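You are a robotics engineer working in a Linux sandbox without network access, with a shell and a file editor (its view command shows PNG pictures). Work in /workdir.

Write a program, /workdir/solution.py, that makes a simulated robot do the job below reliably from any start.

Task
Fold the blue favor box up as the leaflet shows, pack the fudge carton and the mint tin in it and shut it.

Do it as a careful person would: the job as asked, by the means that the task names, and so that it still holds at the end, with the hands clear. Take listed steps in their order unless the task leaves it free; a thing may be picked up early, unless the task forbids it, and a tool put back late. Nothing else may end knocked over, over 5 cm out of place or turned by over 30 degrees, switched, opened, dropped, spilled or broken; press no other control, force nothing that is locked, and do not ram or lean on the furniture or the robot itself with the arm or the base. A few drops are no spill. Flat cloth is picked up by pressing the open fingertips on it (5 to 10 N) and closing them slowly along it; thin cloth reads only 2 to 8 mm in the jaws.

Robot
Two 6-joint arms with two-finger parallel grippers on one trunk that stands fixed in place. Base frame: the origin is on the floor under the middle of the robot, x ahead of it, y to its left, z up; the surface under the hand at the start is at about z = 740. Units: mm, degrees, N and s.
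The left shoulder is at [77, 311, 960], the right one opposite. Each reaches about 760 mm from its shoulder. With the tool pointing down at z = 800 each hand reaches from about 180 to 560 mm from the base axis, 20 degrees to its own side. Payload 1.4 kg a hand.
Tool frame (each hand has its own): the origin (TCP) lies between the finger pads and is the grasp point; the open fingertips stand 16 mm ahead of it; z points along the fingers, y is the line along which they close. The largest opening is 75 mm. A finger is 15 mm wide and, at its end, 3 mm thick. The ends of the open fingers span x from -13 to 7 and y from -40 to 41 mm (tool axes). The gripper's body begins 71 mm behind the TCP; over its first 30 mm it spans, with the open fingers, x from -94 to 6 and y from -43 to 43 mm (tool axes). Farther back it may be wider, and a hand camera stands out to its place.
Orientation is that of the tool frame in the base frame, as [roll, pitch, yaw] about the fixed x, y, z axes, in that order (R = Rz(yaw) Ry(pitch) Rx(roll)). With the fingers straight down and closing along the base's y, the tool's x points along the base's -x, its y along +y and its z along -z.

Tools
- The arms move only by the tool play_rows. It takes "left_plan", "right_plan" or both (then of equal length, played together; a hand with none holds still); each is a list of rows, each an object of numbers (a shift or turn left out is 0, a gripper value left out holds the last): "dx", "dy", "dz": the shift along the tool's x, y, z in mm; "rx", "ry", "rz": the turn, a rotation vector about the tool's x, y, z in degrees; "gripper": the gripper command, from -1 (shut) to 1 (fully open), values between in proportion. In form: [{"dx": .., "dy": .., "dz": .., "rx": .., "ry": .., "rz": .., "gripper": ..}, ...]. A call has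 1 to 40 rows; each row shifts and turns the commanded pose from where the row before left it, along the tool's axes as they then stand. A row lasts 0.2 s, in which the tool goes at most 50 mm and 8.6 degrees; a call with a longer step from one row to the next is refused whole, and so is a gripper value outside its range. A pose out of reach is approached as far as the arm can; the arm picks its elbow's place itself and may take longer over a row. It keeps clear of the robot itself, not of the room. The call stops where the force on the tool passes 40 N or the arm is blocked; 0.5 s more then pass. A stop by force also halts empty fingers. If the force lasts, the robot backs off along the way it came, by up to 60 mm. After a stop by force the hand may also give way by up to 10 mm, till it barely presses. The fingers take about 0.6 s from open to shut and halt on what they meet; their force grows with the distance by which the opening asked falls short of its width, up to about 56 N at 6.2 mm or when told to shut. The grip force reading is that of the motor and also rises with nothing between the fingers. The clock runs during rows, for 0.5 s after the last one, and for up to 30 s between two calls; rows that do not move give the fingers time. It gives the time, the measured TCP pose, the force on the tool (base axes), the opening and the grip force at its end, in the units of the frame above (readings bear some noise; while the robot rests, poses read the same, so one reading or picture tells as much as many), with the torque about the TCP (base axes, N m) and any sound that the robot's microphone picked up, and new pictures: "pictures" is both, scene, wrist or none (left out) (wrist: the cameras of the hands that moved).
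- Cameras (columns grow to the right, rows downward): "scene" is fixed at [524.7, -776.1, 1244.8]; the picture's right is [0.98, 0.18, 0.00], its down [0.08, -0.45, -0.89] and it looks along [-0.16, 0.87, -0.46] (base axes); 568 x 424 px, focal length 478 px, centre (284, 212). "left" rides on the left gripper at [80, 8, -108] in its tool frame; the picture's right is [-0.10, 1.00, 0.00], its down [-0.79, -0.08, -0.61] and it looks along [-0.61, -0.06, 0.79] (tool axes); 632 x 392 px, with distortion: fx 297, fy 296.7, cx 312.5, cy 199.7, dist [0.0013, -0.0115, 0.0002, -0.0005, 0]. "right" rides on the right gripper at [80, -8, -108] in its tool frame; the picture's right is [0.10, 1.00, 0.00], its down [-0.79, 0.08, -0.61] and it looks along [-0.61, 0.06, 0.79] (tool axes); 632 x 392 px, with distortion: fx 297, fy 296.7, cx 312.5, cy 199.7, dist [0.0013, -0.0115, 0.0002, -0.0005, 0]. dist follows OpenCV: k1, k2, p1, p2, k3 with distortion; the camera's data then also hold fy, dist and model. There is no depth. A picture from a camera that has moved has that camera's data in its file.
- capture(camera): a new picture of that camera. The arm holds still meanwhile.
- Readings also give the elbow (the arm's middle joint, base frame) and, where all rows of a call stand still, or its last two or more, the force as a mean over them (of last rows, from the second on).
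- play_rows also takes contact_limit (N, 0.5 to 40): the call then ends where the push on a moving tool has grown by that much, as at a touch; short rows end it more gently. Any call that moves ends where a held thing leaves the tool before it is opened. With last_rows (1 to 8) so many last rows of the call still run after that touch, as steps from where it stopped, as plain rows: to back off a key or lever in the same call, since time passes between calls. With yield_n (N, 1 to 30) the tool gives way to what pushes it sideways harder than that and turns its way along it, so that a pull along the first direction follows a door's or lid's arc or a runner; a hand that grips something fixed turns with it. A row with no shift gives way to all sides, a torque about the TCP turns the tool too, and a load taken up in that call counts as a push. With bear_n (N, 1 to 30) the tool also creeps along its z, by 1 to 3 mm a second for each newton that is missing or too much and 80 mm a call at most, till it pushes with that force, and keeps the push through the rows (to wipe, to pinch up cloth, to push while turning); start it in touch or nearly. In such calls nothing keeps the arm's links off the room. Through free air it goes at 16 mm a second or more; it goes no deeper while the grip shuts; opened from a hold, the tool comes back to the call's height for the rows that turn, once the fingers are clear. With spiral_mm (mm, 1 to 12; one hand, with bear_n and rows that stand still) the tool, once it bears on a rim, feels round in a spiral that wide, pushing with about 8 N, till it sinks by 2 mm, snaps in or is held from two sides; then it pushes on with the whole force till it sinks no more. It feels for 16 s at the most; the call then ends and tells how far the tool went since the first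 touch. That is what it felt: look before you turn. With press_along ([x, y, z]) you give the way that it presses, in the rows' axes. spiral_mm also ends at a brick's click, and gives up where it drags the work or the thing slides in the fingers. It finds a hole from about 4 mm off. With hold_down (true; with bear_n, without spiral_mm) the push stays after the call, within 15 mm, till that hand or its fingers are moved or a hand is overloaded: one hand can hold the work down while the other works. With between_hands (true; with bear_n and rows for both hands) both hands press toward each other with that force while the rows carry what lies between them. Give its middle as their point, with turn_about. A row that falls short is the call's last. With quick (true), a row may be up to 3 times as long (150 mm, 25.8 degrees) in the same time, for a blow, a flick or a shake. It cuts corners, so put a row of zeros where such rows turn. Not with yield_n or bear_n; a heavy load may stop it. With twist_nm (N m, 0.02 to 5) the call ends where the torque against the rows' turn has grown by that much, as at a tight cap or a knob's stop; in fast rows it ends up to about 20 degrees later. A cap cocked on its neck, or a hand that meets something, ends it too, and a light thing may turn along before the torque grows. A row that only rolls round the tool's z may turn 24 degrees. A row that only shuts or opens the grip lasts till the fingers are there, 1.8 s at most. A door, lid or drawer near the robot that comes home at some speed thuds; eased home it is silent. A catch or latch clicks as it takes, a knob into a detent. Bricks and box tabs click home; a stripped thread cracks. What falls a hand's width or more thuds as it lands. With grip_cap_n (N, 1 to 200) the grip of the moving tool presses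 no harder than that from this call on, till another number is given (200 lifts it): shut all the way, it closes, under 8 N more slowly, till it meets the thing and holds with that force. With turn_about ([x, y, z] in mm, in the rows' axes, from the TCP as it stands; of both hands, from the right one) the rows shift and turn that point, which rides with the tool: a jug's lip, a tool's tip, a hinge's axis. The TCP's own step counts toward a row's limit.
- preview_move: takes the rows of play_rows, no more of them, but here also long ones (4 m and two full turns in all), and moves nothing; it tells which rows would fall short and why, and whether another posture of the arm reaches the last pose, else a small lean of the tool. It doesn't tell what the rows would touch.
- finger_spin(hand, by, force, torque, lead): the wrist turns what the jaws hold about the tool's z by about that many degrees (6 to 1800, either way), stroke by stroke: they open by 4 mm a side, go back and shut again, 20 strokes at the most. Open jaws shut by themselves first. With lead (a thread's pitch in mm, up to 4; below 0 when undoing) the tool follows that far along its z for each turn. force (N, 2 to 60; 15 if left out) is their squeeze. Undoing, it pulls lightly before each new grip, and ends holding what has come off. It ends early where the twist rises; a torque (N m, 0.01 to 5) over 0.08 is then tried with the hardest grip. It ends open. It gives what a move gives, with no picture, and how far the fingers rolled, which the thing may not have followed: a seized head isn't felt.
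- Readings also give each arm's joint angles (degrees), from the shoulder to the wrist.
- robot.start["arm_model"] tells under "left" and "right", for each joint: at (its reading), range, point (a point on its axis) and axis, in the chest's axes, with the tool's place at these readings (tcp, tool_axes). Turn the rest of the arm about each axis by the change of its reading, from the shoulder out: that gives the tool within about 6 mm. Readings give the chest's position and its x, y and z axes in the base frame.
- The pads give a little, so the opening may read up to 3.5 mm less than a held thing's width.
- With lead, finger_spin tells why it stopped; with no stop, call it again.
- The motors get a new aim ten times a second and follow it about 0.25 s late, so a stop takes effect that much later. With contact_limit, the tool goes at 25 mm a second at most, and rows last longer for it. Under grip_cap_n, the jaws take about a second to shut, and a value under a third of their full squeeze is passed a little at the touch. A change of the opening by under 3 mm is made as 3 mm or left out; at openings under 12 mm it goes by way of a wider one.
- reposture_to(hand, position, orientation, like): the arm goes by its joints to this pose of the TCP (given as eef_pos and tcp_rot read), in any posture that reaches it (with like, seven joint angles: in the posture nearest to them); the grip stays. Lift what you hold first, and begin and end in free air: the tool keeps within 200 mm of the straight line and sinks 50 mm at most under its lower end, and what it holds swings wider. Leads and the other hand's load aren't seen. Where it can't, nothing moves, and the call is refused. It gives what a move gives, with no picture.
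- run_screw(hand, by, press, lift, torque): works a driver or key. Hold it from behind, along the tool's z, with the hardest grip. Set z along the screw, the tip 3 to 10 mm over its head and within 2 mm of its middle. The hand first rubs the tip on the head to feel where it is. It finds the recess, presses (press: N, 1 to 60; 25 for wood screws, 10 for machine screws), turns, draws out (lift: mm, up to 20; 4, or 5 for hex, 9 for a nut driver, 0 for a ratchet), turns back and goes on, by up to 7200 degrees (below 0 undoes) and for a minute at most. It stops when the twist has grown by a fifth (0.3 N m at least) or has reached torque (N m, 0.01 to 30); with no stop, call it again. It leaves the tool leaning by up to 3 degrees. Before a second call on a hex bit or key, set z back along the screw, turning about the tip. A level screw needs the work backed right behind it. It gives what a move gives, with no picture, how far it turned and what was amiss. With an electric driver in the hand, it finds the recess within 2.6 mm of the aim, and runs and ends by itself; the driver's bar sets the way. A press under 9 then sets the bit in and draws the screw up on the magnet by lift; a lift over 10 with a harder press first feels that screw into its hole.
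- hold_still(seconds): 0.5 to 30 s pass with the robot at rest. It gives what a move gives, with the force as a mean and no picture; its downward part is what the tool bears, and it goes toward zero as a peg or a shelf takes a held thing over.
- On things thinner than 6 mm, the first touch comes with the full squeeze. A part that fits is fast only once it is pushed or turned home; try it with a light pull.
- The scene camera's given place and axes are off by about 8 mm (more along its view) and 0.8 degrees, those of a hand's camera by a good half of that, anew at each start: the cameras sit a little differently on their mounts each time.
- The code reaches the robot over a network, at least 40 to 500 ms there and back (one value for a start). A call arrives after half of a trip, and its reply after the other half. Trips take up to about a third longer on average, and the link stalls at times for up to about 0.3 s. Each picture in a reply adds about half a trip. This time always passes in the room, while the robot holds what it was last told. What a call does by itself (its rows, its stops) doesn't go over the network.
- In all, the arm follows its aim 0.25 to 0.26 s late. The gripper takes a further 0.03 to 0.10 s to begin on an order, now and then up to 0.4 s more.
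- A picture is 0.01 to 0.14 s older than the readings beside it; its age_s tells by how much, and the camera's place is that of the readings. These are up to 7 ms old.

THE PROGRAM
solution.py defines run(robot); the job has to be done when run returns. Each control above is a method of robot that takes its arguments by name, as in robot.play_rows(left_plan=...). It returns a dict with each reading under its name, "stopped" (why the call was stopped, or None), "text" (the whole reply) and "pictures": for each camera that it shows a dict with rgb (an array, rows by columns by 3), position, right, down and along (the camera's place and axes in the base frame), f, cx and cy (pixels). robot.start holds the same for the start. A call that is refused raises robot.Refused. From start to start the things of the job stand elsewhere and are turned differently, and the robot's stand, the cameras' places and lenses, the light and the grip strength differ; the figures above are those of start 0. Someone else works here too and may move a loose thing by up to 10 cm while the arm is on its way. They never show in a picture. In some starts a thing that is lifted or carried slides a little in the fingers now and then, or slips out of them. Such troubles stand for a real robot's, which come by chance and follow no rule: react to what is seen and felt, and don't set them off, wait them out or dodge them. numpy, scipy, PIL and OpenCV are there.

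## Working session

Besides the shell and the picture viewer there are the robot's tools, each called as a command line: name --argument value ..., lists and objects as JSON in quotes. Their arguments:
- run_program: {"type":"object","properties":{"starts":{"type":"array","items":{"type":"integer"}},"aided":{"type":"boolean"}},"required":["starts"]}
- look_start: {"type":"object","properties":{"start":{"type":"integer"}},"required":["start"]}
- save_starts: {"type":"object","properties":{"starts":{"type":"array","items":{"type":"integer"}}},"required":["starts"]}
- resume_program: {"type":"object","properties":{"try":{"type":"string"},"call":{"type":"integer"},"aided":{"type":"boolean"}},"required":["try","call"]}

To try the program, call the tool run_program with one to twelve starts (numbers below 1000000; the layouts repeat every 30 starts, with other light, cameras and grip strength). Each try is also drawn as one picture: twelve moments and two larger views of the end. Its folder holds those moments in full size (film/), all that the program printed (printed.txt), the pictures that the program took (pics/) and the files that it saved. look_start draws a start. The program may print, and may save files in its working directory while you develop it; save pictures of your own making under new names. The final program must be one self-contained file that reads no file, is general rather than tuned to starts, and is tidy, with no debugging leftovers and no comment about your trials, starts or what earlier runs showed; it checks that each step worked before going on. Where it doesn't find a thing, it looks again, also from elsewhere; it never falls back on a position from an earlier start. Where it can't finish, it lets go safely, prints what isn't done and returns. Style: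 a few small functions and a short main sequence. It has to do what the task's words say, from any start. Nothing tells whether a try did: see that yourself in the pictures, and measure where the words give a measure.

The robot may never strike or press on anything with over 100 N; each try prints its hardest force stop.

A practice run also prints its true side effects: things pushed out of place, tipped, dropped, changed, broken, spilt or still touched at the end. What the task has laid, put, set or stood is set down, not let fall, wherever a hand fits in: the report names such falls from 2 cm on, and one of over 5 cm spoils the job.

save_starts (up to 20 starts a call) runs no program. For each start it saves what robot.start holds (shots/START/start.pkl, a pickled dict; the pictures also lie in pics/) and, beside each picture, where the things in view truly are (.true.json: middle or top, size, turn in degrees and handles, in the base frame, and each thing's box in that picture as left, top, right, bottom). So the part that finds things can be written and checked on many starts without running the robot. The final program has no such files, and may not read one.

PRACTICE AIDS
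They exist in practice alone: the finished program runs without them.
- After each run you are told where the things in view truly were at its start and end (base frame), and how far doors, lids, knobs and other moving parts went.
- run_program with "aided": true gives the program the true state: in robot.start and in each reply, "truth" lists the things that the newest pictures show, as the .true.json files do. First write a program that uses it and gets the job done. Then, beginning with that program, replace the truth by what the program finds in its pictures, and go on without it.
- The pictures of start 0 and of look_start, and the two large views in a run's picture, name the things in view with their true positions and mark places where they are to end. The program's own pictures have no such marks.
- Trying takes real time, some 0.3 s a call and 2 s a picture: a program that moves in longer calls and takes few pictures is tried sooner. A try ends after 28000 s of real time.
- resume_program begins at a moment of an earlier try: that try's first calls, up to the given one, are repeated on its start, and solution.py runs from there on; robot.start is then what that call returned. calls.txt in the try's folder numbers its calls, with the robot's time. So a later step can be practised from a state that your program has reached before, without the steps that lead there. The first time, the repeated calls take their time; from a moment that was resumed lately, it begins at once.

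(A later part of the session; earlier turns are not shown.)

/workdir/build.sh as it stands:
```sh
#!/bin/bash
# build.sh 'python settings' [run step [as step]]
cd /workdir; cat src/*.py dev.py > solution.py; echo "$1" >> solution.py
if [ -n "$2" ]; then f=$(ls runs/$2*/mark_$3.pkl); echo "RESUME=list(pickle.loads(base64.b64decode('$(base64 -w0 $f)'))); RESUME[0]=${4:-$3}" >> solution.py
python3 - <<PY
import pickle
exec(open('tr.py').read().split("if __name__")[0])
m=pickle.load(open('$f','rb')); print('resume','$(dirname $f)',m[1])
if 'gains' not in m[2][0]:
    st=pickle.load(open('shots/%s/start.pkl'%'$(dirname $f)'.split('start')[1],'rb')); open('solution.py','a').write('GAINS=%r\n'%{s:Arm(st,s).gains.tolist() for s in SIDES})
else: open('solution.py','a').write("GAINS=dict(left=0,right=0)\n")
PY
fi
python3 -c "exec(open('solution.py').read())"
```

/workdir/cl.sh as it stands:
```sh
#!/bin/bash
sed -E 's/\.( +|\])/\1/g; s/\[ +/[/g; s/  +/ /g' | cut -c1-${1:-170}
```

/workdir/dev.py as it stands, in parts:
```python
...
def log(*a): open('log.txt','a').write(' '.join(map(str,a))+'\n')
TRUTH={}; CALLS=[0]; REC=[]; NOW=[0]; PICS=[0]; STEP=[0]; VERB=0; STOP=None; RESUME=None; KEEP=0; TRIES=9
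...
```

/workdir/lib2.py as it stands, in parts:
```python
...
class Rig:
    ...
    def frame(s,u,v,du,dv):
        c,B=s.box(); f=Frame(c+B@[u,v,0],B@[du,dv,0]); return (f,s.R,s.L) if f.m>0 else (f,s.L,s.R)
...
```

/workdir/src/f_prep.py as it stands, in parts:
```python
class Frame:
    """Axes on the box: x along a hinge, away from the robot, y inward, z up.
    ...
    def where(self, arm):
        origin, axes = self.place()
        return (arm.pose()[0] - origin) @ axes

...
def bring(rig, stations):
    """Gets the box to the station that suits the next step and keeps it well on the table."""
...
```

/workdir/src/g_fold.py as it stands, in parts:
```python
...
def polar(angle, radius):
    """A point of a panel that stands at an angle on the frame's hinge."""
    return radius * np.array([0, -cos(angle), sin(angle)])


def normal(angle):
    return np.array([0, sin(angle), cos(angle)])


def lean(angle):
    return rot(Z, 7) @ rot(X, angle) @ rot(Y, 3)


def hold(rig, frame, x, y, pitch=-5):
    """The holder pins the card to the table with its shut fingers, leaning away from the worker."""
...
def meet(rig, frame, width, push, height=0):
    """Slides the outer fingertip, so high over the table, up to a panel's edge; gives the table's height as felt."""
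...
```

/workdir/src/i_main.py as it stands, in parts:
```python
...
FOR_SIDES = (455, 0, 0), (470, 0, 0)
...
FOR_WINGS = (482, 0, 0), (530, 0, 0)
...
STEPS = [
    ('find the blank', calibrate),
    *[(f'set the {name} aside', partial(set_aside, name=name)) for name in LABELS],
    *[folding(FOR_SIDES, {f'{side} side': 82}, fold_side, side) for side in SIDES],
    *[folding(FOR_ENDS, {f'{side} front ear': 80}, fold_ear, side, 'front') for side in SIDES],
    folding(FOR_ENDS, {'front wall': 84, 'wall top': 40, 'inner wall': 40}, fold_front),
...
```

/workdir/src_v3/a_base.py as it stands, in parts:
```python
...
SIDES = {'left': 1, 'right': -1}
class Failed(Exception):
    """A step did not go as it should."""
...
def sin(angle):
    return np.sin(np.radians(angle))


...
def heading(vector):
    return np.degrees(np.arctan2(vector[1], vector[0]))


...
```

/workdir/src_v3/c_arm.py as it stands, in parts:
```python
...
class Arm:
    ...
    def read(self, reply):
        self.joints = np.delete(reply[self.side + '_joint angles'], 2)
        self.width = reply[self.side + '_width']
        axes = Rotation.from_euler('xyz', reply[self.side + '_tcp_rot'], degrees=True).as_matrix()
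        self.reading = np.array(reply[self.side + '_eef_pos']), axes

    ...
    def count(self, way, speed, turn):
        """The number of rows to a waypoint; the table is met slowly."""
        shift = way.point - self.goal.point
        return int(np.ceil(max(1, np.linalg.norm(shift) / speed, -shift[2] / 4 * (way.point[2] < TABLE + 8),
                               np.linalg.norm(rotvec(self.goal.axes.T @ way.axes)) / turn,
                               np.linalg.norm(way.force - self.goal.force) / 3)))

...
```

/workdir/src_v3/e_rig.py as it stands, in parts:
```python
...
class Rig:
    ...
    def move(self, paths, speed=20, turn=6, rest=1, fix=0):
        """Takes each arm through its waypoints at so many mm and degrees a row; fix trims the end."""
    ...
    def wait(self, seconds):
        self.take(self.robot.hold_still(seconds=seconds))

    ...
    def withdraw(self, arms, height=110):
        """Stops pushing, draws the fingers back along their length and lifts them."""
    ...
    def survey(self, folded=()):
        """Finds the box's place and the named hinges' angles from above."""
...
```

resume_program --try "runs/143_start334" --call 491 --aided true

```text
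start 334: the program ran to its end; ended at 1188 s after 21 calls; force stops 0; side effects: none; picture: runs/144_start334/film.png
truly, at the start (base frame, mm): blue favor box middle [451.0, -55.0, 741.0], turned 96.0 degrees; fudge carton middle [336.0, 266.0, 749.0], turned -107.0 degrees; blue favor box inside top [449.0, -55.0, 743.0], turned 96.0 degrees; mint tin middle [498.0, -258.0, 749.0], turned 154.0 degrees; blue favor box right back ear middle [353.0, 48.0, 741.0], turned to 0.0 degrees (shut 90.0, open 0.0); blue favor box right lid wing middle [270.0, 28.0, 741.0], turned to 0.0 degrees (shut 90.0, open 0.0); blue favor box right side middle [440.0, 56.0, 741.0], turned to -0.0 degrees (shut 90.0, open 0.0); blue favor box back wall middle [364.0, -64.0, 741.0], turned to -0.0 degrees (shut 90.0, open 0.0); blue favor box lid middle [282.0, -72.0, 741.0], turned to -0.0 degrees (shut 90.0, open 0.0); blue favor box right front ear middle [527.0, 65.0, 741.0], turned to -0.0 degrees (shut 90.0, open 0.0); blue favor box lid flap middle [205.0, -79.0, 741.0], turned to -0.0 degrees (shut 90.0, open 0.0); blue favor box front wall middle [538.0, -47.0, 741.0], turned to -0.0 degrees (shut 90.0, open 0.0); blue favor box left lid wing middle [289.0, -172.0, 741.0], turned to 0.0 degrees (shut 90.0, open 0.0); blue favor box wall top middle [566.0, -44.0, 741.0], turned to -0.0 degrees (shut 90.0, open 0.0); blue favor box left back ear middle [375.0, -175.0, 741.0], turned to 0.0 degrees (shut 90.0, open 0.0); blue favor box inner wall middle [595.0, -41.0, 741.0], turned to -0.0 degrees (shut 90.0, open 0.0)
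truly, at the end (base frame, mm): blue favor box middle [362.0, 38.0, 741.0], turned -172.0 degrees; fudge carton middle [333.0, 411.0, 749.0], turned 179.0 degrees; blue favor box inside top [362.0, 36.0, 743.0], turned -172.0 degrees; mint tin middle [330.0, -413.0, 749.0], turned 149.0 degrees; blue favor box lid flap middle [391.0, -161.0, 851.0], turned to 55.2 degrees (shut 90.0, open 0.0); blue favor box wall top middle [353.0, 96.0, 792.0], turned to 92.3 degrees (shut 90.0, open 0.0); blue favor box inner wall middle [354.0, 92.0, 767.0], turned to 86.9 degrees (shut 90.0, open 0.0); blue favor box left side middle [447.0, 51.0, 767.0], turned to 90.5 degrees (shut 90.0, open 0.0); blue favor box left back ear middle [428.0, -13.0, 767.0], turned to 86.8 degrees (shut 90.0, open 0.0); blue favor box left lid wing middle [463.0, -94.0, 816.0], turned to 93.7 degrees (shut 90.0, open 0.0); blue favor box right lid wing middle [303.0, -117.0, 816.0], turned to 93.5 degrees (shut 90.0, open 0.0); blue favor box right back ear middle [313.0, -29.0, 767.0], turned to 87.9 degrees (shut 90.0, open 0.0); blue favor box lid middle [384.0, -113.0, 799.0], turned to 0.6 degrees (shut 90.0, open 0.0); blue favor box back wall middle [374.0, -45.0, 755.0], turned to 32.1 degrees (shut 90.0, open 0.0); blue favor box right side middle [276.0, 25.0, 767.0], turned to 89.9 degrees (shut 90.0, open 0.0); leaflet middle [795.0, -102.0, 873.0], turned -93.0 degrees
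truly, parts that move: blue favor box right back ear turns from 90 (shut) to 0 (open) degrees: 0 at the start, -36.1 to 148.3 on the way, 87.9 at the end; blue favor box right lid wing turns from 90 (shut) to 0 (open) degrees: 0 at the start, 0 to 157.4 on the way, 93.5 at the end; blue favor box right side turns from 90 (shut) to 0 (open) degrees: -0 at the start, -0 to 148.7 on the way, 89.9 at the end; blue favor box back wall turns from 90 (shut) to 0 (open) degrees: -0 at the start, -2.6 to 67.2 on the way, 32.1 at the end; blue favor box lid turns from 90 (shut) to 0 (open) degrees: -0 at the start, -0.2 to 12.8 on the way, 0.6 at the end; blue favor box right front ear turns from 90 (shut) to 0 (open) degrees: -0 at the start, -36.2 to 150 on the way, 89.6 at the end; blue favor box lid flap turns from 90 (shut) to 0 (open) degrees: -0 at the start, -0 to 95.5 on the way, 55.2 at the end; blue favor box front wall turns from 90 (shut) to 0 (open) degrees: -0 at the start, -0 to 90.5 on the way, 89.4 at the end
```

```bash
cd /workdir && cat runs/144_start334/log.txt | cut -c1-200 | sed -E 's/\.( +|\])/\1/g; s/\[ +/[/g; s/  +/ /g'
```

```text
== 14 fold the back wall call 491 t 0
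 F [6.6, -7.2, 2.7] [-3.0, -0.8, -1.6] [42.0, 38.1, 0.0, 61.2, 73.3, 85.5, -26.4]
 492 overlook:4 l[384 26 922] d[-1 -2 2] w0 F[7 -7 3] r[385 -270 923] d[-0 2 3] w44 F[-3 -1 -2] fw=90 wt=83 iw=97 lf=55 ls=91 lfe=90 lbe=85 llw=94 rs=90 rfe=90 rbe=88 rlw=
 F [7.2, -6.2, 2.2] [-4.7, -0.8, -1.0] [42.0, 38.1, 0.0, 61.2, 73.2, 85.5, -26.5]
 #493 step lr ok 0.85 [361 39 98] err [-1 1 0] wt=73/83 iw=82/97 bw=-0/-0 3s
 F [-1.2, -0.2, 2.1] [-5.2, -1.2, 0.0] [27.2, 25.5, 0.0, 122.9, 4.4, 63.7, 45.7]
 494 hold:3 l[-6 58 58] d[-6 3 -7] w0 F[-1 -0 2] r[-2 -109 119] d[-2 1 -1] w75 F[-5 -0 0] 
 F [-1.7, 0.5, 2.1] [-6.1, -2.6, -0.6] [27.2, 25.5, 0.0, 122.9, 4.3, 63.7, 45.7]
 #495 hold lr ok 0.85 [361 40 98] err [-1 2 0] wt=74/83 iw=82/97 1s
 F [0.6, -0.6, 2.9] [-4.8, -3.4, 0.0] [27.1, 32.9, 0.0, 124.3, -4.5, 63.5, 45.8]
 496 hold:5 l[-4 57 17] d[-4 2 -3] w0 F[1 -1 3] 
 F [2.2, -1.1, 16.1] [-5.2, -3.0, 0.0] [27.6, 36.1, 0.0, 124.7, -8.8, 63.7, 45.3]
 497 hold:6 l[-3 56 -0] d[-3 1 -4] w0 F[2 -1 16] wt=92 iw=87 BOX[0 0 -1 0]
 F [0.8, -0.4, 18.0] [-0.2, -1.1, 2.0] [27.6, 36.1, 0.0, 124.7, -8.8, 63.8, 45.3]
 498 raise_back:9 r[-6 -189 65] d[-6 -3 -3] w60 F[-0 -1 2] 
 F [1.3, -0.1, 17.9] [0.1, -0.5, 1.9] [27.6, 36.1, 0.0, 124.7, -8.8, 63.8, 45.3]
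 #499 raise_back r ok 0.74 [361 39 98] err [-1 1 0] wt=74/92 iw=82/87 0s
 F [0.3, -0.6, 18.6] [0.9, -0.8, 2.9] [27.6, 36.1, 0.0, 124.7, -8.8, 63.8, 45.3]
 F [0.3, 0.5, 18.5] [-3.6, -1.7, 3.1] [27.6, 36.1, 0.0, 124.7, -8.8, 63.8, 45.3]
 501 raise_back:10 r[-4 -167 16] d[-4 2 -2] w60 F[-4 -1 3] 
 F [0.0, 1.1, 17.9] [-6.0, -3.3, 5.8] [27.6, 36.2, 0.0, 124.7, -8.8, 63.7, 45.4]
 F [1.3, -0.1, 16.4] [-5.2, -4.5, -1.0] [27.6, 36.2, 0.0, 124.7, -8.8, 63.7, 45.3]
 503 raise_back:15 r[-2 -135 105] d[-2 0 -4] w2 F[-6 -4 -1] bw=23 lid=13 lf=62 BOX[-1 0 0 0]
 F [-0.2, -0.2, 18.1] [-4.1, -6.3, -2.1] [27.6, 36.2, 0.0, 124.7, -8.9, 63.6, 45.7]
 504 raise_back:15 r[-1 -82 153] d[-1 0 -4] w2 F[-5 -6 -2] bw=47 lf=50 lbe=87 BOX[1 -0 0 0]
 F [0.4, -0.9, 18.0] [-5.4, -9.1, -2.3] [27.6, 36.2, 0.0, 124.7, -8.9, 63.6, 45.7]
 505 raise_back:15 r[-2 -34 174] d[-2 -1 -3] w2 F[-7 -8 -2] bw=66 lid=11 lf=37 BOX[0 0 0 1]
 F [0.2, -0.5, 18.0] [-3.8, -7.8, -0.4] [27.6, 36.2, 0.0, 124.7, -8.9, 63.6, 45.7]
 F [1.5, 0.0, 17.4] [5.9, 3.9, 0.1] [27.6, 36.2, 0.0, 124.7, -8.9, 63.6, 45.7]
 507 raise_back:15 r[-2 -115 129] d[-2 5 2] w2 F[6 3 0] bw=40 lid=3 lf=59 BOX[0 0 0 -1]
 F [-0.2, -0.7, 18.6] [1.8, -0.6, -2.8] [27.6, 36.2, 0.0, 124.7, -8.9, 63.6, 45.7]
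 508 raise_back:16 r[-2 -107 164] d[-2 4 -0] w75 F[2 -1 -3] bw=32 lid=1 lf=55 
 F [0.9, -1.5, 17.7] [4.8, 2.0, 1.7] [27.6, 36.2, 0.0, 124.7, -8.9, 63.6, 45.7]
 509 raise_back:17 r[-0 -130 208] d[-0 -0 8] w75 F[5 1 2] 
 F [-0.9, -1.3, -3.5] [3.0, 1.9, 1.2] [23.1, 14.7, 0.0, 122.9, 14.0, 61.8, 40.4]
 510 raise_back:18 l[1 81 113] d[5 -3 3] w0 F[-1 -1 -4] 
 F [-7.0, 5.6, -3.3] [-5.2, -0.7, -2.2] [40.4, 35.6, 0.0, 66.5, 70.9, 84.9, -28.0]
 511 overlook:4 l[386 43 917] d[1 -5 -3] w0 F[-7 6 -3] r[380 -249 918] d[-5 3 -2] w75 F[-5 -1 -2] 
 F [-6.4, 5.4, -2.9] [-5.5, -1.2, -1.8] [40.4, 35.6, 0.0, 66.5, 71.1, 85.0, -28.4]
 #512 step lr ok 0.83 [361 39 99] err [-1 1 1] wt=71/92 iw=82/87 bw=33/32 3s
END call 512 t 1188.0 pics 4
```

```bash
cd /workdir && grep -H "force on the tool" runs/1[0-4]*/printed.txt | cut -c1-210; for d in runs/143_start334; do sed -n '505,509p' $d/calls.txt; ls $d/pics | grep -E "^(49|50|51)" | tr '\n' ' '; done; grep -n "def raise_back" -A18 runs/143_start334/solution.py | grep -n "1211" 
```

```text
runs/130_start314/printed.txt:Trouble while trying to fold the right back ear: stopped in row 12 (right hand): the force on the tool passed its limit at 40 N (the readings are from after the stop); the commande
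runs/130_start318/printed.txt:Trouble while trying to fold the right side: stopped in row 6 (left hand): the force on the tool passed its limit at 40 N (the readings are from after the stop); the commanded pose
runs/131_start414/printed.txt:Trouble while trying to fold the back wall: stopped in row 3 (left hand): the force on the tool passed its limit at 40 N (the readings are from after the stop); the commanded pose 
runs/143_start334/printed.txt:Trouble while trying to fold the back wall: stopped in row 3 (left hand): the force on the tool passed its limit at 40 N (the readings are from after the stop); the commanded pose 
505 1165.2 s play_rows
506 1172.0 s hold_still
507 1173.2 s play_rows
508 1174.8 s play_rows
509 1176.1 s play_rows
490_left.json 490_left.png 490_right.json 490_right.png 492_left.json 492_left.png 492_right.json 492_right.png 495_left.json 495_left.png 504_left.json 504_left.png 504_right.json 504_right.png 508_left.json 508_left.png 517_left.json 517_left.png 517_right.json 517_right.png 519_left.json 519_left.png 519_right.json 519_right.png 16:1211-        rig.move({worker: [at(angles) for angles in between(start, end, 5)]}, speed=12)
```

```bash
cd /workdir && cat > solution.py <<'E'
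def run(robot):
    s=robot.start
    print(s.get('text','')[:1500])
    for t in s.get('truth',[]):
        print(t['name'],t.get('centre'),t.get('now'))
E
```

```text
(no output)
```

resume_program --try "runs/143_start334" --call 507 --aided true

```text
start 334: the program ran to its end; ended at 1173 s after 0 calls; force stops 1, the hardest at 40 N; side effects: fv box is still touched; fv box flap is still touched; fv box roll is still touched; picture: runs/145_start334/film.png
truly, at the start (base frame, mm): blue favor box middle [451.0, -55.0, 741.0], turned 96.0 degrees; fudge carton middle [336.0, 266.0, 749.0], turned -107.0 degrees; blue favor box inside top [449.0, -55.0, 743.0], turned 96.0 degrees; mint tin middle [498.0, -258.0, 749.0], turned 154.0 degrees; blue favor box right back ear middle [353.0, 48.0, 741.0], turned to 0.0 degrees (shut 90.0, open 0.0); blue favor box right lid wing middle [270.0, 28.0, 741.0], turned to 0.0 degrees (shut 90.0, open 0.0); blue favor box right side middle [440.0, 56.0, 741.0], turned to -0.0 degrees (shut 90.0, open 0.0); blue favor box back wall middle [364.0, -64.0, 741.0], turned to -0.0 degrees (shut 90.0, open 0.0); blue favor box lid middle [282.0, -72.0, 741.0], turned to -0.0 degrees (shut 90.0, open 0.0); blue favor box right front ear middle [527.0, 65.0, 741.0], turned to -0.0 degrees (shut 90.0, open 0.0); blue favor box lid flap middle [205.0, -79.0, 741.0], turned to -0.0 degrees (shut 90.0, open 0.0); blue favor box front wall middle [538.0, -47.0, 741.0], turned to -0.0 degrees (shut 90.0, open 0.0); blue favor box left lid wing middle [289.0, -172.0, 741.0], turned to 0.0 degrees (shut 90.0, open 0.0); blue favor box wall top middle [566.0, -44.0, 741.0], turned to -0.0 degrees (shut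 90.0, open 0.0); blue favor box left back ear middle [375.0, -175.0, 741.0], turned to 0.0 degrees (shut 90.0, open 0.0); blue favor box inner wall middle [595.0, -41.0, 741.0], turned to -0.0 degrees (shut 90.0, open 0.0)
truly, at the end (base frame, mm): blue favor box middle [363.0, 41.0, 743.0], turned -171.0 degrees; fudge carton middle [333.0, 411.0, 749.0], turned 179.0 degrees; blue favor box inside top [363.0, 40.0, 745.0], turned -171.0 degrees; mint tin middle [330.0, -413.0, 749.0], turned 149.0 degrees; blue favor box lid flap middle [379.0, -64.0, 919.0], turned to 40.5 degrees (shut 90.0, open 0.0); blue favor box inner wall middle [354.0, 97.0, 767.0], turned to 85.3 degrees (shut 90.0, open 0.0); blue favor box back wall middle [374.0, -30.0, 769.0], turned to 64.4 degrees (shut 90.0, open 0.0); blue favor box right back ear middle [314.0, -25.0, 771.0], turned to 88.1 degrees (shut 90.0, open 0.0); blue favor box right side middle [277.0, 29.0, 769.0], turned to 90.0 degrees (shut 90.0, open 0.0); blue favor box left back ear middle [429.0, -7.0, 770.0], turned to 88.4 degrees (shut 90.0, open 0.0); blue favor box lid middle [378.0, -56.0, 846.0], turned to 6.8 degrees (shut 90.0, open 0.0); blue favor box left side middle [448.0, 55.0, 769.0], turned to 90.6 degrees (shut 90.0, open 0.0); blue favor box right lid wing middle [295.0, -52.0, 854.0], turned to 93.5 degrees (shut 90.0, open 0.0); blue favor box left lid wing middle [455.0, -27.0, 854.0], turned to 93.7 degrees (shut 90.0, open 0.0); leaflet middle [795.0, -102.0, 873.0], turned -93.0 degrees
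truly, parts that move: blue favor box right back ear turns from 90 (shut) to 0 (open) degrees: 0 at the start, 0 to 88.2 on the way, 88.1 at the end; blue favor box right lid wing turns from 90 (shut) to 0 (open) degrees: 0 at the start, 0 to 93.5 on the way, 93.5 at the end; blue favor box right side turns from 90 (shut) to 0 (open) degrees: -0 at the start, -0 to 90 on the way, 90 at the end; blue favor box back wall turns from 90 (shut) to 0 (open) degrees: -0 at the start, -0.1 to 66.5 on the way, 64.4 at the end; blue favor box lid turns from 90 (shut) to 0 (open) degrees: -0 at the start, -0 to 12.4 on the way, 6.8 at the end; blue favor box right front ear turns from 90 (shut) to 0 (open) degrees: -0 at the start, -0 to -0 on the way, -0 at the end; blue favor box lid flap turns from 90 (shut) to 0 (open) degrees: -0 at the start, -0 to 72.2 on the way, 40.5 at the end; blue favor box front wall turns from 90 (shut) to 0 (open) degrees: -0 at the start, -0 to -0 on the way, -0 at the end
time: 1173.2
left_eef_pos: [355.0, 27.3, 769.3]
left_tcp_rot: [-141.0, 2.4, -167.9]
left_ft_force: [-1.1, -0.7, 4.4]
left_wrist_torque: [0.31, -0.19, 0.11]
left_width: 0.2
left_gripper_force: 0.8
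left_joint angles: [27.6, 35.7, 0.0, 124.2, -8.7, 62.4, 46.1]
left_elbow: [214.0, 218.9, 1174.1]
right_eef_pos: [363.8, -70.2, 925.3]
right_tcp_rot: [-155.2, 22.5, -161.3]
right_ft_force: [-3.3, -6.3, -2.8]
right_wrist_torque: [0.05, -0.1, 0.1]
right_width: 2.0
right_gripper_force: 58.3
right_joint angles: [47.6, 26.1, 0.0, 87.3, 59.8, 122.3, 31.9]
right_elbow: [152.0, -200.1, 1197.1]
right joints allow a turn about the tool's z of: [80.0, -160.0]
chest position: [-0.1, 0.1, 960.0]
chest axes: [[1.0, 0.0, 0.0001], [0.0, 1.0, 0.0], [-0.0001, 0.0, 1.0]]
stops so far: 1, the hardest at 40 N
stopped in row 3 (left hand): the force on the tool passed its limit at 40 N (the readings are from after the stop); the commanded pose is now the measured one
blue favor box [363.0, 41.0, 743.0] None
fudge carton [333.0, 411.0, 749.0] None
blue favor box inside None None
mint tin [330.0, -413.0, 749.0] None
blue favor box lid flap [379.0, -64.0, 919.0] 40.4
blue favor box inner wall [354.0, 97.0, 767.0] 85.3
blue favor box back wall [374.0, -30.0, 769.0] 64.5
blue favor box right back ear [314.0, -25.0, 771.0] 88.1
blue favor box wall top [354.0, 101.0, 792.0] 95.0
blue favor box right side [277.0, 29.0, 769.0] 90.0
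blue favor box left back ear [429.0, -7.0, 770.0] 88.4
blue favor box lid [378.0, -56.0, 846.0] 6.8
blue favor box left side [448.0, 55.0, 769.0] 90.6
blue favor box right lid wing [295.0, -52.0, 854.0] 93.5
blue favor box left lid wing [455.0, -27.0, 854.0] 93.7
leaflet [795.0, -102.0, 873.0] None
```

```bash
cd /workdir && cat src/*.py > solution.py; awk '{print}' runs/131_start414/calls.txt | awk 'NR>440' | grep -n -B3 -A3 "reposture" | head -20; grep -n "hold_still" runs/131_start414/calls.txt | tail -4
```

```text
40-480 1053.8 s play_rows
41-481 1057.0 s play_rows
42-482 1058.7 s play_rows
43:483 1059.5 s reposture_to
44:484 1060.3 s reposture_to
45-485 1063.7 s play_rows
46-486 1064.5 s play_rows
47-487 1069.7 s play_rows
448:448 986.6 s hold_still
461:461 1013.9 s hold_still
511:511 1120.3 s hold_still
609:609 1313.5 s hold_still
```

```bash
cd /workdir && cat > lat.py <<'E'
import glob,re,numpy as np
out=[]
for d in sorted(sum((glob.glob(f'runs/{r}_*') for r in (116,117,120,121,129,130,131,137,138,143)),[])):
    t=[float(l.split()[1]) for l in open(d+'/calls.txt') if re.match(r'\d+ [\d.]+ s',l)]
    if len(t)<300: continue
    dt=np.diff(t); out.append((round(float(np.percentile(dt,5)),2),open(d+'/printed.txt').read().count('slipped'),d[5:]))
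out.sort()
for k in range(0,len(out),15):
    o=out[k:k+15]; print(o[0][0],o[-1][0],[x[1] for x in o])
E
python3 lat.py; grep -h -A7 "meet:5" runs/143_start35[23]/log.txt | ./cl.sh 110 | head -50
```

```text
0.7 0.8 [0, 0, 2, 5, 0, 0, 0, 0, 0, 0, 0, 0, 0, 0, 0]
0.8 0.8 [0, 0, 0, 0, 0, 0, 0, 0, 0, 1, 1, 1, 1, 1, 1]
0.8 0.9 [2, 2, 2, 2, 2, 5, 7, 0, 0, 0, 0, 0, 0, 0, 0]
0.9 0.9 [0, 0, 0, 0, 0, 0, 0, 0, 0, 0, 0, 0, 0, 0, 1]
0.9 1.0 [1, 2, 2, 2, 3, 3, 4, 0, 0, 0, 0, 0, 0, 0, 1]
1.0 1.2 [1, 1, 2, 3, 0, 0, 0, 0, 1, 1, 4, 0]
 66 meet:5 r[-5 -64 -4] d[-5 3 -4] w56 F[5 2 14] 
 67 meet:11 r[-5 -51 -3] d[-5 -1 1] w56 F[-8 -8 10] 
 68 lift:16 r[-4 -43 6] d[-4 6 -3] w56 F[-2 -8 -4] ls=7 
 69 lift:16 r[-5 -41 9] d[-5 -3 -10] w56 F[-10 -12 0] ls=12 
 70 lift:16 r[-5 -37 20] d[-5 -6 -9] w56 F[-9 -13 1] ls=26 
 73 meet:4 r[-2 -63 26] d[-2 2 -4] w56 F[1 -0 2] ls=9 
 #74 meet r ok 0.78 [447 -3 5] err [-10 2 -0] 0s
 75 meet:5 r[-4 -64 -4] d[-4 1 -4] w56 F[7 1 13] 
 76 meet:11 r[-3 -53 -3] d[-3 -5 1] w56 F[-2 -8 9] 
 77 meet:11 r[-3 -46 -3] d[-3 2 1] w56 F[-9 -8 8] 
 78 lift:16 r[-3 -44 4] d[-3 -3 -4] w56 F[-9 -10 2] ls=16 
 79 lift:16 r[-3 -43 11] d[-3 -8 -7] w56 F[-0 -7 -3] ls=24 
 80 lift:16 r[-2 -36 23] d[-2 -8 -5] w56 F[-1 -7 -3] ls=39 
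 81 lift:16 r[-3 -25 33] d[-3 -7 -2] w56 F[-10 -8 1] ls=58 
 82 lift:16 r[-3 -17 38] d[-3 -6 -1] w56 F[-9 -8 0] ls=68 
--
 106 meet:5 l[-3 -67 -3] d[-3 -1 -3] w56 F[-0 0 10] 
 107 meet:11 l[-4 -49 -2] d[-4 0 0] w56 F[-7 -11 6] 
 108 lift:16 l[-3 -45 8] d[-3 2 -1] w56 F[-8 -13 -0] rs=12 BOX[1 3 0 -1]
 109 lift:16 l[-2 -43 14] d[-2 -3 -6] w56 F[-10 -14 0] rs=18 
 110 lift:16 l[-2 -36 27] d[-2 -2 -3] w56 F[-9 -14 3] rs=35 
 113 meet:4 l[1 -69 33] d[1 -4 3] w56 F[-2 -1 2] rs=15 
 #114 meet l ok 0.80 [449 -6 4] err [-9 2 0] 0s
 115 meet:5 l[-2 -68 -3] d[-2 -3 -3] w56 F[3 -1 11] 
 116 meet:11 l[-3 -49 -3] d[-3 -1 0] w56 F[-6 -9 6] 
 117 lift:16 l[-3 -42 11] d[-3 3 3] w56 F[-9 -11 2] rs=31 
 118 lift:16 l[-3 -39 17] d[-3 -2 -1] w56 F[-8 -9 -0] rs=38 
 119 lift:16 l[-3 -31 26] d[-3 -3 -1] w56 F[-8 -9 1] rs=52 
 120 lift:16 l[-2 -21 33] d[-2 -3 -0] w56 F[-9 -8 -2] rs=67 
 121 lift:16 l[-3 -17 34] d[-3 -4 -1] w56 F[-9 -8 -0] rs=72 BOX[-0 1 0 0]
 #140 step lr ok 0.79 [449 -7 4] err [-9 2 0] rs=92/94 rfe=-16/-35 rbe=-13/-37 2s
--
 209 meet:5 l[0 -121 -2] d[0 1 -2] w56 F[2 0 9] 
 210 meet:11 l[-0 -106 -2] d[-0 -1 -0] w56 F[-4 -7 7] 
 211 lift:16 l[-1 -103 7] d[-1 1 -4] w57 F[-0 -9 -4] fw=3 
 212 lift:16 l[0 -100 20] d[0 1 -3] w57 F[-0 -10 -2] fw=6 wt=6 iw=6 BOX[-0 1 0 0]
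 213 lift:16 l[1 -97 30] d[1 -0 -4] w57 F[1 -10 -2] fw=8 wt=11 iw=10 
 214 lift:16 l[0 -90 41] d[0 0 -3] w57 F[-0 -10 -0] fw=10 wt=17 iw=14 
 215 lift:16 l[0 -74 49] d[0 11 -3] w56 F[-6 -8 3] fw=2 wt=49 
 218 meet:4 l[2 -120 30] d[2 0 -0] w56 F[-0 -0 2] wt=25 iw=-1 
--
 220 meet:5 l[-1 -122 -2] d[-1 -1 -2] w56 F[-1 -2 10] fw=-0 wt=23 
 221 meet:11 l[-1 -110 -2] d[-1 -7 0] w56 F[-6 -9 8] wt=20 
 222 meet:11 l[-1 -102 -2] d[-1 2 0] w56 F[-5 -7 6] 
 223 lift:16 l[-1 -99 10] d[-1 0 -0] w56 F[-1 -4 -2] wt=31 iw=2 
 224 lift:16 l[-1 -94 19] d[-1 1 -3] w56 F[1 -3 -2] fw=2 wt=36 iw=4 
 225 lift:16 l[-1 -88 28] d[-1 0 -4] w56 F[-1 -3 -3] fw=5 wt=41 iw=6 
 226 lift:16 l[-2 -80 37] d[-2 0 -5] w56 F[0 -4 -4] fw=9 wt=46 
 227 lift:16 l[-2 -69 45] d[-2 1 -5] w56 F[1 -3 -4] fw=12 wt=52 iw=9 
--
```

```bash
cd /workdir && cat > xn.py <<'E'
def lift2(rig, frame, width, drop, top, stance, stride=700, speed=6):
    worker, aim = frame.worker, frame.where(frame.worker)
    for _ in range(20):
        point = frame.where(worker) * [0, 1, 1]
        angle = heading([-point[1], point[2] + drop])
        if np.linalg.norm(point + drop * Z) < .65 * width or angle > top + 25:
            break
        if angle > top - 3:
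            return
        ahead = min(top, angle + stride / width)
        lag = np.clip((aim - point) @ normal(angle), -10, 25)
        aim = point + polar(ahead, width) - polar(angle, width) + lag * normal(ahead)
        tilt, along, across = stance(ahead)
        rig.move({worker: [frame(aim, lean(tilt), across * normal(ahead) - polar(ahead, along))]}, speed=speed, rest=0)
        log('      ',frame.where(worker), f'{TRUTH[CUR[0]]["now"]:.0f}', 'gap %.1f'%(np.sin(np.radians(heading([-frame.where(worker)[1],frame.where(worker)[2]+drop])-TRUTH[CUR[0]]["now"]))*width))
    raise Failed('slip')
CUR=[None]
def trial(rig,name,hinge,inward,width,pin,moment):
    CUR[0]=name; frame=Frame(rig,hinge,inward); hold(rig,frame,*pin); worker=frame.worker
    try:
        lift2(rig,frame,width,-meet(rig,frame,width,8),36,lambda a:(9-V['k']*a,V['along'],moment/width*V['c']),V['stride'],V['speed'])
        rig.wait(2); rig.move({worker:[worker.goal]}); log(name,'OK',f'{TRUTH[name]["now"]:.0f}')
    except Failed as e: log(name,'SLIP')
    rig.withdraw(rig.arms); rig.survey([name]); log('   rest',f'{TRUTH[name]["now"]:.0f}')
def xstep(rig):
    log(V); rig.survey(); bring(rig,FOR_SIDES)
    trial(rig,'right side',(0,86.5),(0,-1),51.3,(0,100),130)
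    bring(rig,FOR_WINGS)
    for side in SIDES: trial(rig,f'{side} lid wing',(-182,-82*SIDES[side]),(0,SIDES[side]),44.5,(8,92,12),90)
    raise Done
STEPS[4]=('x',xstep)
V=dict(k=.35,along=8,c=1,stride=700,speed=6)
E
./build.sh "$(cat xn.py)" 143_start351 5
```

```text
resume runs/143_start351 109
```

resume_program --try "runs/143_start351" --call 109 --aided true

```text
start 351: the program ran to its end; ended at 2694 s after 956 calls; force stops 0; side effects: none; picture: runs/146_start351/film.png
truly, at the start (base frame, mm): blue favor box middle [372.0, -105.0, 741.0], turned 16.0 degrees; fudge carton middle [462.0, 191.0, 749.0], turned 29.0 degrees; blue favor box inside top [372.0, -104.0, 743.0], turned 16.0 degrees; mint tin middle [380.0, -440.0, 749.0], turned -63.0 degrees; blue favor box lid flap middle [304.0, 132.0, 741.0], turned to 0.0 degrees (shut 90.0, open 0.0); blue favor box left front ear middle [289.0, -220.0, 741.0], turned to -0.0 degrees (shut 90.0, open 0.0); blue favor box right lid wing middle [422.0, 88.0, 741.0], turned to 0.0 degrees (shut 90.0, open 0.0); blue favor box inner wall middle [412.0, -244.0, 741.0], turned to -0.0 degrees (shut 90.0, open 0.0); blue favor box lid middle [326.0, 58.0, 741.0], turned to -0.0 degrees (shut 90.0, open 0.0); blue favor box wall top middle [404.0, -217.0, 741.0], turned to -0.0 degrees (shut 90.0, open 0.0)
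truly, at the end (base frame, mm): blue favor box middle [446.0, -6.0, 742.0], turned 76.0 degrees; fudge carton middle [334.0, 412.0, 749.0], turned 1.0 degrees; blue favor box inside top [444.0, -6.0, 743.0], turned 76.0 degrees; mint tin middle [380.0, -440.0, 749.0], turned -63.0 degrees; blue favor box left side middle [425.0, -89.0, 767.0], turned to 92.5 degrees (shut 90.0, open 0.0); blue favor box left back ear middle [341.0, -84.0, 768.0], turned to -32.9 degrees (shut 90.0, open 0.0); blue favor box right back ear middle [389.0, 123.0, 743.0], turned to 0.1 degrees (shut 90.0, open 0.0); blue favor box left front ear middle [501.0, -125.0, 768.0], turned to -32.3 degrees (shut 90.0, open 0.0); blue favor box right lid wing middle [304.0, 133.0, 742.0], turned to 0.8 degrees (shut 90.0, open 0.0); blue favor box right side middle [473.0, 102.0, 743.0], turned to 4.1 degrees (shut 90.0, open 0.0); blue favor box back wall middle [361.0, 15.0, 742.0], turned to 0.0 degrees (shut 90.0, open 0.0); blue favor box left lid wing middle [254.0, -62.0, 742.0], turned to 0.2 degrees (shut 90.0, open 0.0); blue favor box lid middle [282.0, 35.0, 742.0], turned to -0.0 degrees (shut 90.0, open 0.0); blue favor box front wall middle [530.0, -28.0, 742.0], turned to 0.0 degrees (shut 90.0, open 0.0); blue favor box right front ear middle [558.0, 80.0, 743.0], turned to 0.2 degrees (shut 90.0, open 0.0); blue favor box wall top middle [558.0, -35.0, 742.0], turned to 0.0 degrees (shut 90.0, open 0.0)
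truly, parts that move: blue favor box lid flap turns from 90 (shut) to 0 (open) degrees: 0 at the start, 0 to 0 on the way, -0 at the end; blue favor box left front ear turns from 90 (shut) to 0 (open) degrees: -0 at the start, -63.6 to 0.3 on the way, -32.3 at the end; blue favor box right lid wing turns from 90 (shut) to 0 (open) degrees: 0 at the start, 0 to 0.9 on the way, 0.8 at the end; blue favor box inner wall turns from 90 (shut) to 0 (open) degrees: -0 at the start, -0 to 0.2 on the way, 0 at the end; blue favor box lid turns from 90 (shut) to 0 (open) degrees: -0 at the start, -0.1 to 0.1 on the way, -0 at the end; blue favor box wall top turns from 90 (shut) to 0 (open) degrees: -0 at the start, -0 to 0.2 on the way, 0 at the end; blue favor box front wall turns from 90 (shut) to 0 (open) degrees: -0 at the start, -0 to 0.3 on the way, 0 at the end; blue favor box left side turns from 90 (shut) to 0 (open) degrees: -0 at the start, -0 to 157 on the way, 92.5 at the end
Trouble while trying to x: the box does not come to its place
Trouble while trying to x: the box does not come to its place
Trouble while trying to x: the box does not come to its place
Trouble while trying to x: the box does not come to its place
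Trouble while trying to x: the box does not come to its place
Trouble while trying to x: the box does not come to its place
Trouble while trying to x: the box does not come to its place
Trouble while trying to x: the box does not come to its place
Trouble while trying to x: the box does not come to its place
Not done: x; fold the left front ear; fold the right front ear; fold the front wall, wall top, inner wall; fold the left back ear; fold the right back ear; fold the left lid wing; fold the right lid wing; fold the lid flap; fold the back wall; pack the fudge carton; pack the mint tin; fold the back wall, lid, lid flap
```

```bash
cd /workdir && grep -v "^  #" runs/146_start351/log.txt | ./cl.sh; ./build.sh "$(cat xn.py)
V.update(k=.8)" 143_start351 5
```

```text
== 5 x call 109 t 0
{'k': 0.35, 'along': 8, 'c': 1, 'stride': 700, 'speed': 6}
 [-6 -44 8] 11 gap 2.8
 [-6 -42 17] 22 gap 3.3
 [-0 13 25] 5 gap 48.2
right side SLIP
 rest 5
 TROUBLE #221 the box does not come to its place ['xstep:1523', 'bring:926']
{'k': 0.35, 'along': 8, 'c': 1, 'stride': 700, 'speed': 6}
 TROUBLE #325 the box does not come to its place ['xstep:1521', 'bring:926']
{'k': 0.35, 'along': 8, 'c': 1, 'stride': 700, 'speed': 6}
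 TROUBLE #429 the box does not come to its place ['xstep:1521', 'bring:926']
{'k': 0.35, 'along': 8, 'c': 1, 'stride': 700, 'speed': 6}
 TROUBLE #533 the box does not come to its place ['xstep:1521', 'bring:926']
{'k': 0.35, 'along': 8, 'c': 1, 'stride': 700, 'speed': 6}
 TROUBLE #637 the box does not come to its place ['xstep:1521', 'bring:926']
{'k': 0.35, 'along': 8, 'c': 1, 'stride': 700, 'speed': 6}
 TROUBLE #741 the box does not come to its place ['xstep:1521', 'bring:926']
{'k': 0.35, 'along': 8, 'c': 1, 'stride': 700, 'speed': 6}
 TROUBLE #845 the box does not come to its place ['xstep:1521', 'bring:926']
{'k': 0.35, 'along': 8, 'c': 1, 'stride': 700, 'speed': 6}
 TROUBLE #949 the box does not come to its place ['xstep:1521', 'bring:926']
{'k': 0.35, 'along': 8, 'c': 1, 'stride': 700, 'speed': 6}
 TROUBLE #1053 the box does not come to its place ['xstep:1521', 'bring:926']
 TROUBLE #1059 None gave up
END call 1065 t 2693.5 pics 300
resume runs/143_start351 109
```

resume_program --try "runs/143_start351" --call 109 --aided true

```text
start 351: the program ran to its end; ended at 2011 s after 718 calls; force stops 0; side effects: none; picture: runs/147_start351/film.png
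truly, at the start (base frame, mm): blue favor box middle [372.0, -105.0, 741.0], turned 16.0 degrees; fudge carton middle [462.0, 191.0, 749.0], turned 29.0 degrees; blue favor box inside top [372.0, -104.0, 743.0], turned 16.0 degrees; mint tin middle [380.0, -440.0, 749.0], turned -63.0 degrees; blue favor box lid flap middle [304.0, 132.0, 741.0], turned to 0.0 degrees (shut 90.0, open 0.0); blue favor box left front ear middle [289.0, -220.0, 741.0], turned to -0.0 degrees (shut 90.0, open 0.0); blue favor box right lid wing middle [422.0, 88.0, 741.0], turned to 0.0 degrees (shut 90.0, open 0.0); blue favor box inner wall middle [412.0, -244.0, 741.0], turned to -0.0 degrees (shut 90.0, open 0.0); blue favor box lid middle [326.0, 58.0, 741.0], turned to -0.0 degrees (shut 90.0, open 0.0); blue favor box wall top middle [404.0, -217.0, 741.0], turned to -0.0 degrees (shut 90.0, open 0.0)
truly, at the end (base frame, mm): blue favor box middle [445.0, -5.0, 741.0], turned 76.0 degrees; fudge carton middle [334.0, 412.0, 749.0], turned 1.0 degrees; blue favor box inside top [444.0, -5.0, 743.0], turned 76.0 degrees; mint tin middle [380.0, -440.0, 749.0], turned -63.0 degrees; blue favor box left side middle [424.0, -88.0, 767.0], turned to 91.1 degrees (shut 90.0, open 0.0); blue favor box left back ear middle [340.0, -82.0, 767.0], turned to -30.0 degrees (shut 90.0, open 0.0); blue favor box right back ear middle [388.0, 124.0, 747.0], turned to 0.1 degrees (shut 90.0, open 0.0); blue favor box left front ear middle [502.0, -122.0, 767.0], turned to -28.2 degrees (shut 90.0, open 0.0); blue favor box right side middle [472.0, 103.0, 747.0], turned to 12.3 degrees (shut 90.0, open 0.0); blue favor box right lid wing middle [303.0, 134.0, 742.0], turned to 1.1 degrees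 (shut 90.0, open 0.0); blue favor box back wall middle [361.0, 16.0, 742.0], turned to 0.0 degrees (shut 90.0, open 0.0); blue favor box lid middle [281.0, 36.0, 742.0], turned to -0.0 degrees (shut 90.0, open 0.0); blue favor box left lid wing middle [254.0, -61.0, 742.0], turned to 0.3 degrees (shut 90.0, open 0.0); blue favor box right front ear middle [557.0, 82.0, 747.0], turned to 0.1 degrees (shut 90.0, open 0.0); blue favor box front wall middle [530.0, -26.0, 742.0], turned to 0.0 degrees (shut 90.0, open 0.0); blue favor box wall top middle [558.0, -33.0, 742.0], turned to -0.0 degrees (shut 90.0, open 0.0)
truly, parts that move: blue favor box lid flap turns from 90 (shut) to 0 (open) degrees: 0 at the start, 0 to 0 on the way, -0 at the end; blue favor box left front ear turns from 90 (shut) to 0 (open) degrees: -0 at the start, -32.9 to -0 on the way, -28.2 at the end; blue favor box right lid wing turns from 90 (shut) to 0 (open) degrees: 0 at the start, 0 to 1.7 on the way, 1.1 at the end; blue favor box inner wall turns from 90 (shut) to 0 (open) degrees: -0 at the start, -0 to 1 on the way, 0 at the end; blue favor box lid turns from 90 (shut) to 0 (open) degrees: -0 at the start, -0.1 to 1.1 on the way, -0 at the end; blue favor box wall top turns from 90 (shut) to 0 (open) degrees: -0 at the start, -0.2 to 1.3 on the way, -0 at the end; blue favor box right back ear turns from 90 (shut) to 0 (open) degrees: 0.2 at the start, 0.1 to 0.2 on the way, 0.1 at the end; blue favor box back wall turns from 90 (shut) to 0 (open) degrees: 0 at the start, -0.1 to 2.4 on the way, 0 at the end
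Trouble while trying to x: the left hand cannot reach [453. 115. 793.]
Trouble while trying to x: the left hand cannot reach [459. 119. 788.]
Trouble while trying to x: the left hand cannot reach [452. 112. 786.]
Trouble while trying to x: the box does not come to its place
Trouble while trying to x: the box does not come to its place
Trouble while trying to x: the box does not come to its place
Trouble while trying to x: the box does not come to its place
Trouble while trying to x: the box does not come to its place
Trouble while trying to x: the box does not come to its place
Not done: x; fold the left front ear; fold the right front ear; fold the front wall, wall top, inner wall; fold the left back ear; fold the right back ear; fold the left lid wing; fold the right lid wing; fold the lid flap; fold the back wall; pack the fudge carton; pack the mint tin; fold the back wall, lid, lid flap
```

```bash
cd /workdir && grep -v "^  #" runs/147_start351/log.txt | ./cl.sh; ./build.sh "$(cat xn.py)
V.update(stride=1000,speed=12)" 143_start351 5
```

```text
== 5 x call 109 t 0
{'k': 0.8, 'along': 8, 'c': 1, 'stride': 700, 'speed': 6}
 [-6 -45 11] 14 gap 2.7
 [-7 -43 16] 21 gap 2.2
 [2 12 23] 5 gap 48.3
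right side SLIP
 TROUBLE #122 the left hand cannot reach [453 115 793] ['xstep:1522', 'trial:1519', 'withdraw:646', '_move:1411', 'move:602', 'advance:266']
 ! ('right hand out of reach, approached as far as the arm can: row 2 (row 2: the arm would meet the other arm; short by 34.0 mm and 5.0 degrees)', [('left', [34.5, 74.2,
 ('right', [23.6, 53.6, 0.0, 88.0, 15.0, 57.7, 28.9], [23.7, 53.9, 88.0, 15.9, 59.5, 28.3])])
 ! ('right hand out of reach, approached as far as the arm can: row 1 (row 1: the arm would meet the other arm; short by 9.0 mm and 1.0 degrees)', [('left', [34.5, 74.2, 
 ('right', [23.6, 53.6, 0.0, 88.0, 15.0, 57.7, 28.9], [19.8, 33.4, 79.8, 44.8, 57.1, 23.6])])
{'k': 0.8, 'along': 8, 'c': 1, 'stride': 700, 'speed': 6}
 [6 -41 17] 28 gap -1.1
 [11 -41 17] 27 gap -0.5
 [11 -36 27] 39 gap 1.0
right side OK 40
 TROUBLE #146 the left hand cannot reach [459 119 788] ['xstep:1522', 'trial:1519', 'withdraw:646', '_move:1411', 'move:602', 'advance:266']
{'k': 0.8, 'along': 8, 'c': 1, 'stride': 700, 'speed': 6}
 [-5 -40 17] 41 gap -11.3
 [-6 -42 18] 42 gap -13.1
 [-5 -34 27] 56 gap -12.6
right side OK 57
 TROUBLE #172 the left hand cannot reach [452 112 786] ['xstep:1522', 'trial:1519', 'withdraw:646', '_move:1411', 'move:602', 'advance:266']
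 ! ('right hand out of reach, approached as far as the arm can: row 2 (row 2: the arm would meet the other arm; short by 14.0 mm and 2.0 degrees)', [('left', [33.2, 74.8,
 ('right', [23.7, 52.3, 0.0, 89.6, 14.6, 59.1, 27.5], [23.8, 52.6, 89.9, 15.2, 60.9, 27.2])])
{'k': 0.8, 'along': 8, 'c': 1, 'stride': 700, 'speed': 6}
 [0 -17 21] 78 gap -19.6
right side SLIP
 rest 38
 TROUBLE #293 the box does not come to its place ['xstep:1523', 'bring:926']
{'k': 0.8, 'along': 8, 'c': 1, 'stride': 700, 'speed': 6}
 TROUBLE #397 the box does not come to its place ['xstep:1521', 'bring:926']
{'k': 0.8, 'along': 8, 'c': 1, 'stride': 700, 'speed': 6}
 TROUBLE #501 the box does not come to its place ['xstep:1521', 'bring:926']
{'k': 0.8, 'along': 8, 'c': 1, 'stride': 700, 'speed': 6}
 TROUBLE #605 the box does not come to its place ['xstep:1521', 'bring:926']
{'k': 0.8, 'along': 8, 'c': 1, 'stride': 700, 'speed': 6}
 TROUBLE #709 the box does not come to its place ['xstep:1521', 'bring:926']
{'k': 0.8, 'along': 8, 'c': 1, 'stride': 700, 'speed': 6}
 TROUBLE #813 the box does not come to its place ['xstep:1521', 'bring:926']
 TROUBLE #819 None gave up
END call 825 t 2010.9 pics 216
resume runs/143_start351 109
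```

resume_program --try "runs/143_start351" --call 109 --aided true

```text
start 351: the program ran to its end; ended at 2669 s after 957 calls; force stops 0; side effects: none; picture: runs/148_start351/film.png
truly, at the start (base frame, mm): blue favor box middle [372.0, -105.0, 741.0], turned 16.0 degrees; fudge carton middle [462.0, 191.0, 749.0], turned 29.0 degrees; blue favor box inside top [372.0, -104.0, 743.0], turned 16.0 degrees; mint tin middle [380.0, -440.0, 749.0], turned -63.0 degrees; blue favor box lid flap middle [304.0, 132.0, 741.0], turned to 0.0 degrees (shut 90.0, open 0.0); blue favor box left front ear middle [289.0, -220.0, 741.0], turned to -0.0 degrees (shut 90.0, open 0.0); blue favor box right lid wing middle [422.0, 88.0, 741.0], turned to 0.0 degrees (shut 90.0, open 0.0); blue favor box inner wall middle [412.0, -244.0, 741.0], turned to -0.0 degrees (shut 90.0, open 0.0); blue favor box lid middle [326.0, 58.0, 741.0], turned to -0.0 degrees (shut 90.0, open 0.0); blue favor box wall top middle [404.0, -217.0, 741.0], turned to -0.0 degrees (shut 90.0, open 0.0)
truly, at the end (base frame, mm): blue favor box middle [432.0, -2.0, 742.0], turned 78.0 degrees; fudge carton middle [334.0, 412.0, 749.0], turned 1.0 degrees; blue favor box inside top [431.0, -1.0, 743.0], turned 78.0 degrees; mint tin middle [380.0, -440.0, 749.0], turned -63.0 degrees; blue favor box left side middle [414.0, -85.0, 767.0], turned to 92.7 degrees (shut 90.0, open 0.0); blue favor box left back ear middle [331.0, -83.0, 768.0], turned to -32.9 degrees (shut 90.0, open 0.0); blue favor box left front ear middle [493.0, -117.0, 768.0], turned to -28.6 degrees (shut 90.0, open 0.0); blue favor box right back ear middle [371.0, 126.0, 745.0],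 turned to 0.1 degrees (shut 90.0, open 0.0); blue favor box right side middle [456.0, 108.0, 745.0], turned to 8.1 degrees (shut 90.0, open 0.0); blue favor box right lid wing middle [285.0, 133.0, 742.0], turned to 1.3 degrees (shut 90.0, open 0.0); blue favor box back wall middle [347.0, 17.0, 742.0], turned to -0.0 degrees (shut 90.0, open 0.0); blue favor box left lid wing middle [243.0, -64.0, 742.0], turned to 0.2 degrees (shut 90.0, open 0.0); blue favor box right front ear middle [541.0, 89.0, 745.0], turned to 0.1 degrees (shut 90.0, open 0.0); blue favor box front wall middle [518.0, -20.0, 742.0], turned to 0.0 degrees (shut 90.0, open 0.0); blue favor box lid middle [267.0, 34.0, 742.0], turned to -0.0 degrees (shut 90.0, open 0.0); blue favor box wall top middle [546.0, -26.0, 742.0], turned to -0.0 degrees (shut 90.0, open 0.0)
truly, parts that move: blue favor box lid flap turns from 90 (shut) to 0 (open) degrees: 0 at the start, 0 to 0 on the way, 0 at the end; blue favor box left front ear turns from 90 (shut) to 0 (open) degrees: -0 at the start, -32.9 to -0 on the way, -28.6 at the end; blue favor box right lid wing turns from 90 (shut) to 0 (open) degrees: 0 at the start, 0 to 1.4 on the way, 1.3 at the end; blue favor box inner wall turns from 90 (shut) to 0 (open) degrees: -0 at the start, -0 to 0.1 on the way, 0 at the end; blue favor box lid turns from 90 (shut) to 0 (open) degrees: -0 at the start, -0.2 to 0.2 on the way, -0 at the end; blue favor box wall top turns from 90 (shut) to 0 (open) degrees: -0 at the start, -0.2 to 0.2 on the way, -0 at the end; blue favor box right back ear turns from 90 (shut) to 0 (open) degrees: 0.2 at the start, 0.1 to 0.2 on the way, 0.1 at the end; blue favor box back wall turns from 90 (shut) to 0 (open) degrees: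 0 at the start, -0.1 to 1 on the way, -0 at the end
Trouble while trying to x: the box does not come to its place
Trouble while trying to x: the box does not come to its place
Trouble while trying to x: the box does not come to its place
Trouble while trying to x: the box does not come to its place
Trouble while trying to x: the box does not come to its place
Trouble while trying to x: the box does not come to its place
Trouble while trying to x: the box does not come to its place
Trouble while trying to x: the box does not come to its place
Trouble while trying to x: the box does not come to its place
Not done: x; fold the left front ear; fold the right front ear; fold the front wall, wall top, inner wall; fold the left back ear; fold the right back ear; fold the left lid wing; fold the right lid wing; fold the lid flap; fold the back wall; pack the fudge carton; pack the mint tin; fold the back wall, lid, lid flap
```

```bash
cd /workdir && grep -v "^  #" runs/148_start351/log.txt | ./cl.sh
```

```text
== 5 x call 109 t 0
{'k': 0.35, 'along': 8, 'c': 1, 'stride': 1000, 'speed': 12}
 [-5 -45 12] 16 gap 2.7
 [-5 -39 24] 32 gap 3.5
right side OK 35
 rest 14
 TROUBLE #222 the box does not come to its place ['xstep:1523', 'bring:926']
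{'k': 0.35, 'along': 8, 'c': 1, 'stride': 1000, 'speed': 12}
 TROUBLE #326 the box does not come to its place ['xstep:1521', 'bring:926']
{'k': 0.35, 'along': 8, 'c': 1, 'stride': 1000, 'speed': 12}
 TROUBLE #430 the box does not come to its place ['xstep:1521', 'bring:926']
{'k': 0.35, 'along': 8, 'c': 1, 'stride': 1000, 'speed': 12}
 TROUBLE #534 the box does not come to its place ['xstep:1521', 'bring:926']
{'k': 0.35, 'along': 8, 'c': 1, 'stride': 1000, 'speed': 12}
 TROUBLE #638 the box does not come to its place ['xstep:1521', 'bring:926']
{'k': 0.35, 'along': 8, 'c': 1, 'stride': 1000, 'speed': 12}
 TROUBLE #742 the box does not come to its place ['xstep:1521', 'bring:926']
{'k': 0.35, 'along': 8, 'c': 1, 'stride': 1000, 'speed': 12}
 TROUBLE #846 the box does not come to its place ['xstep:1521', 'bring:926']
{'k': 0.35, 'along': 8, 'c': 1, 'stride': 1000, 'speed': 12}
 TROUBLE #950 the box does not come to its place ['xstep:1521', 'bring:926']
{'k': 0.35, 'along': 8, 'c': 1, 'stride': 1000, 'speed': 12}
 TROUBLE #1054 the box does not come to its place ['xstep:1521', 'bring:926']
 TROUBLE #1060 None gave up
END call 1066 t 2668.9 pics 300
```

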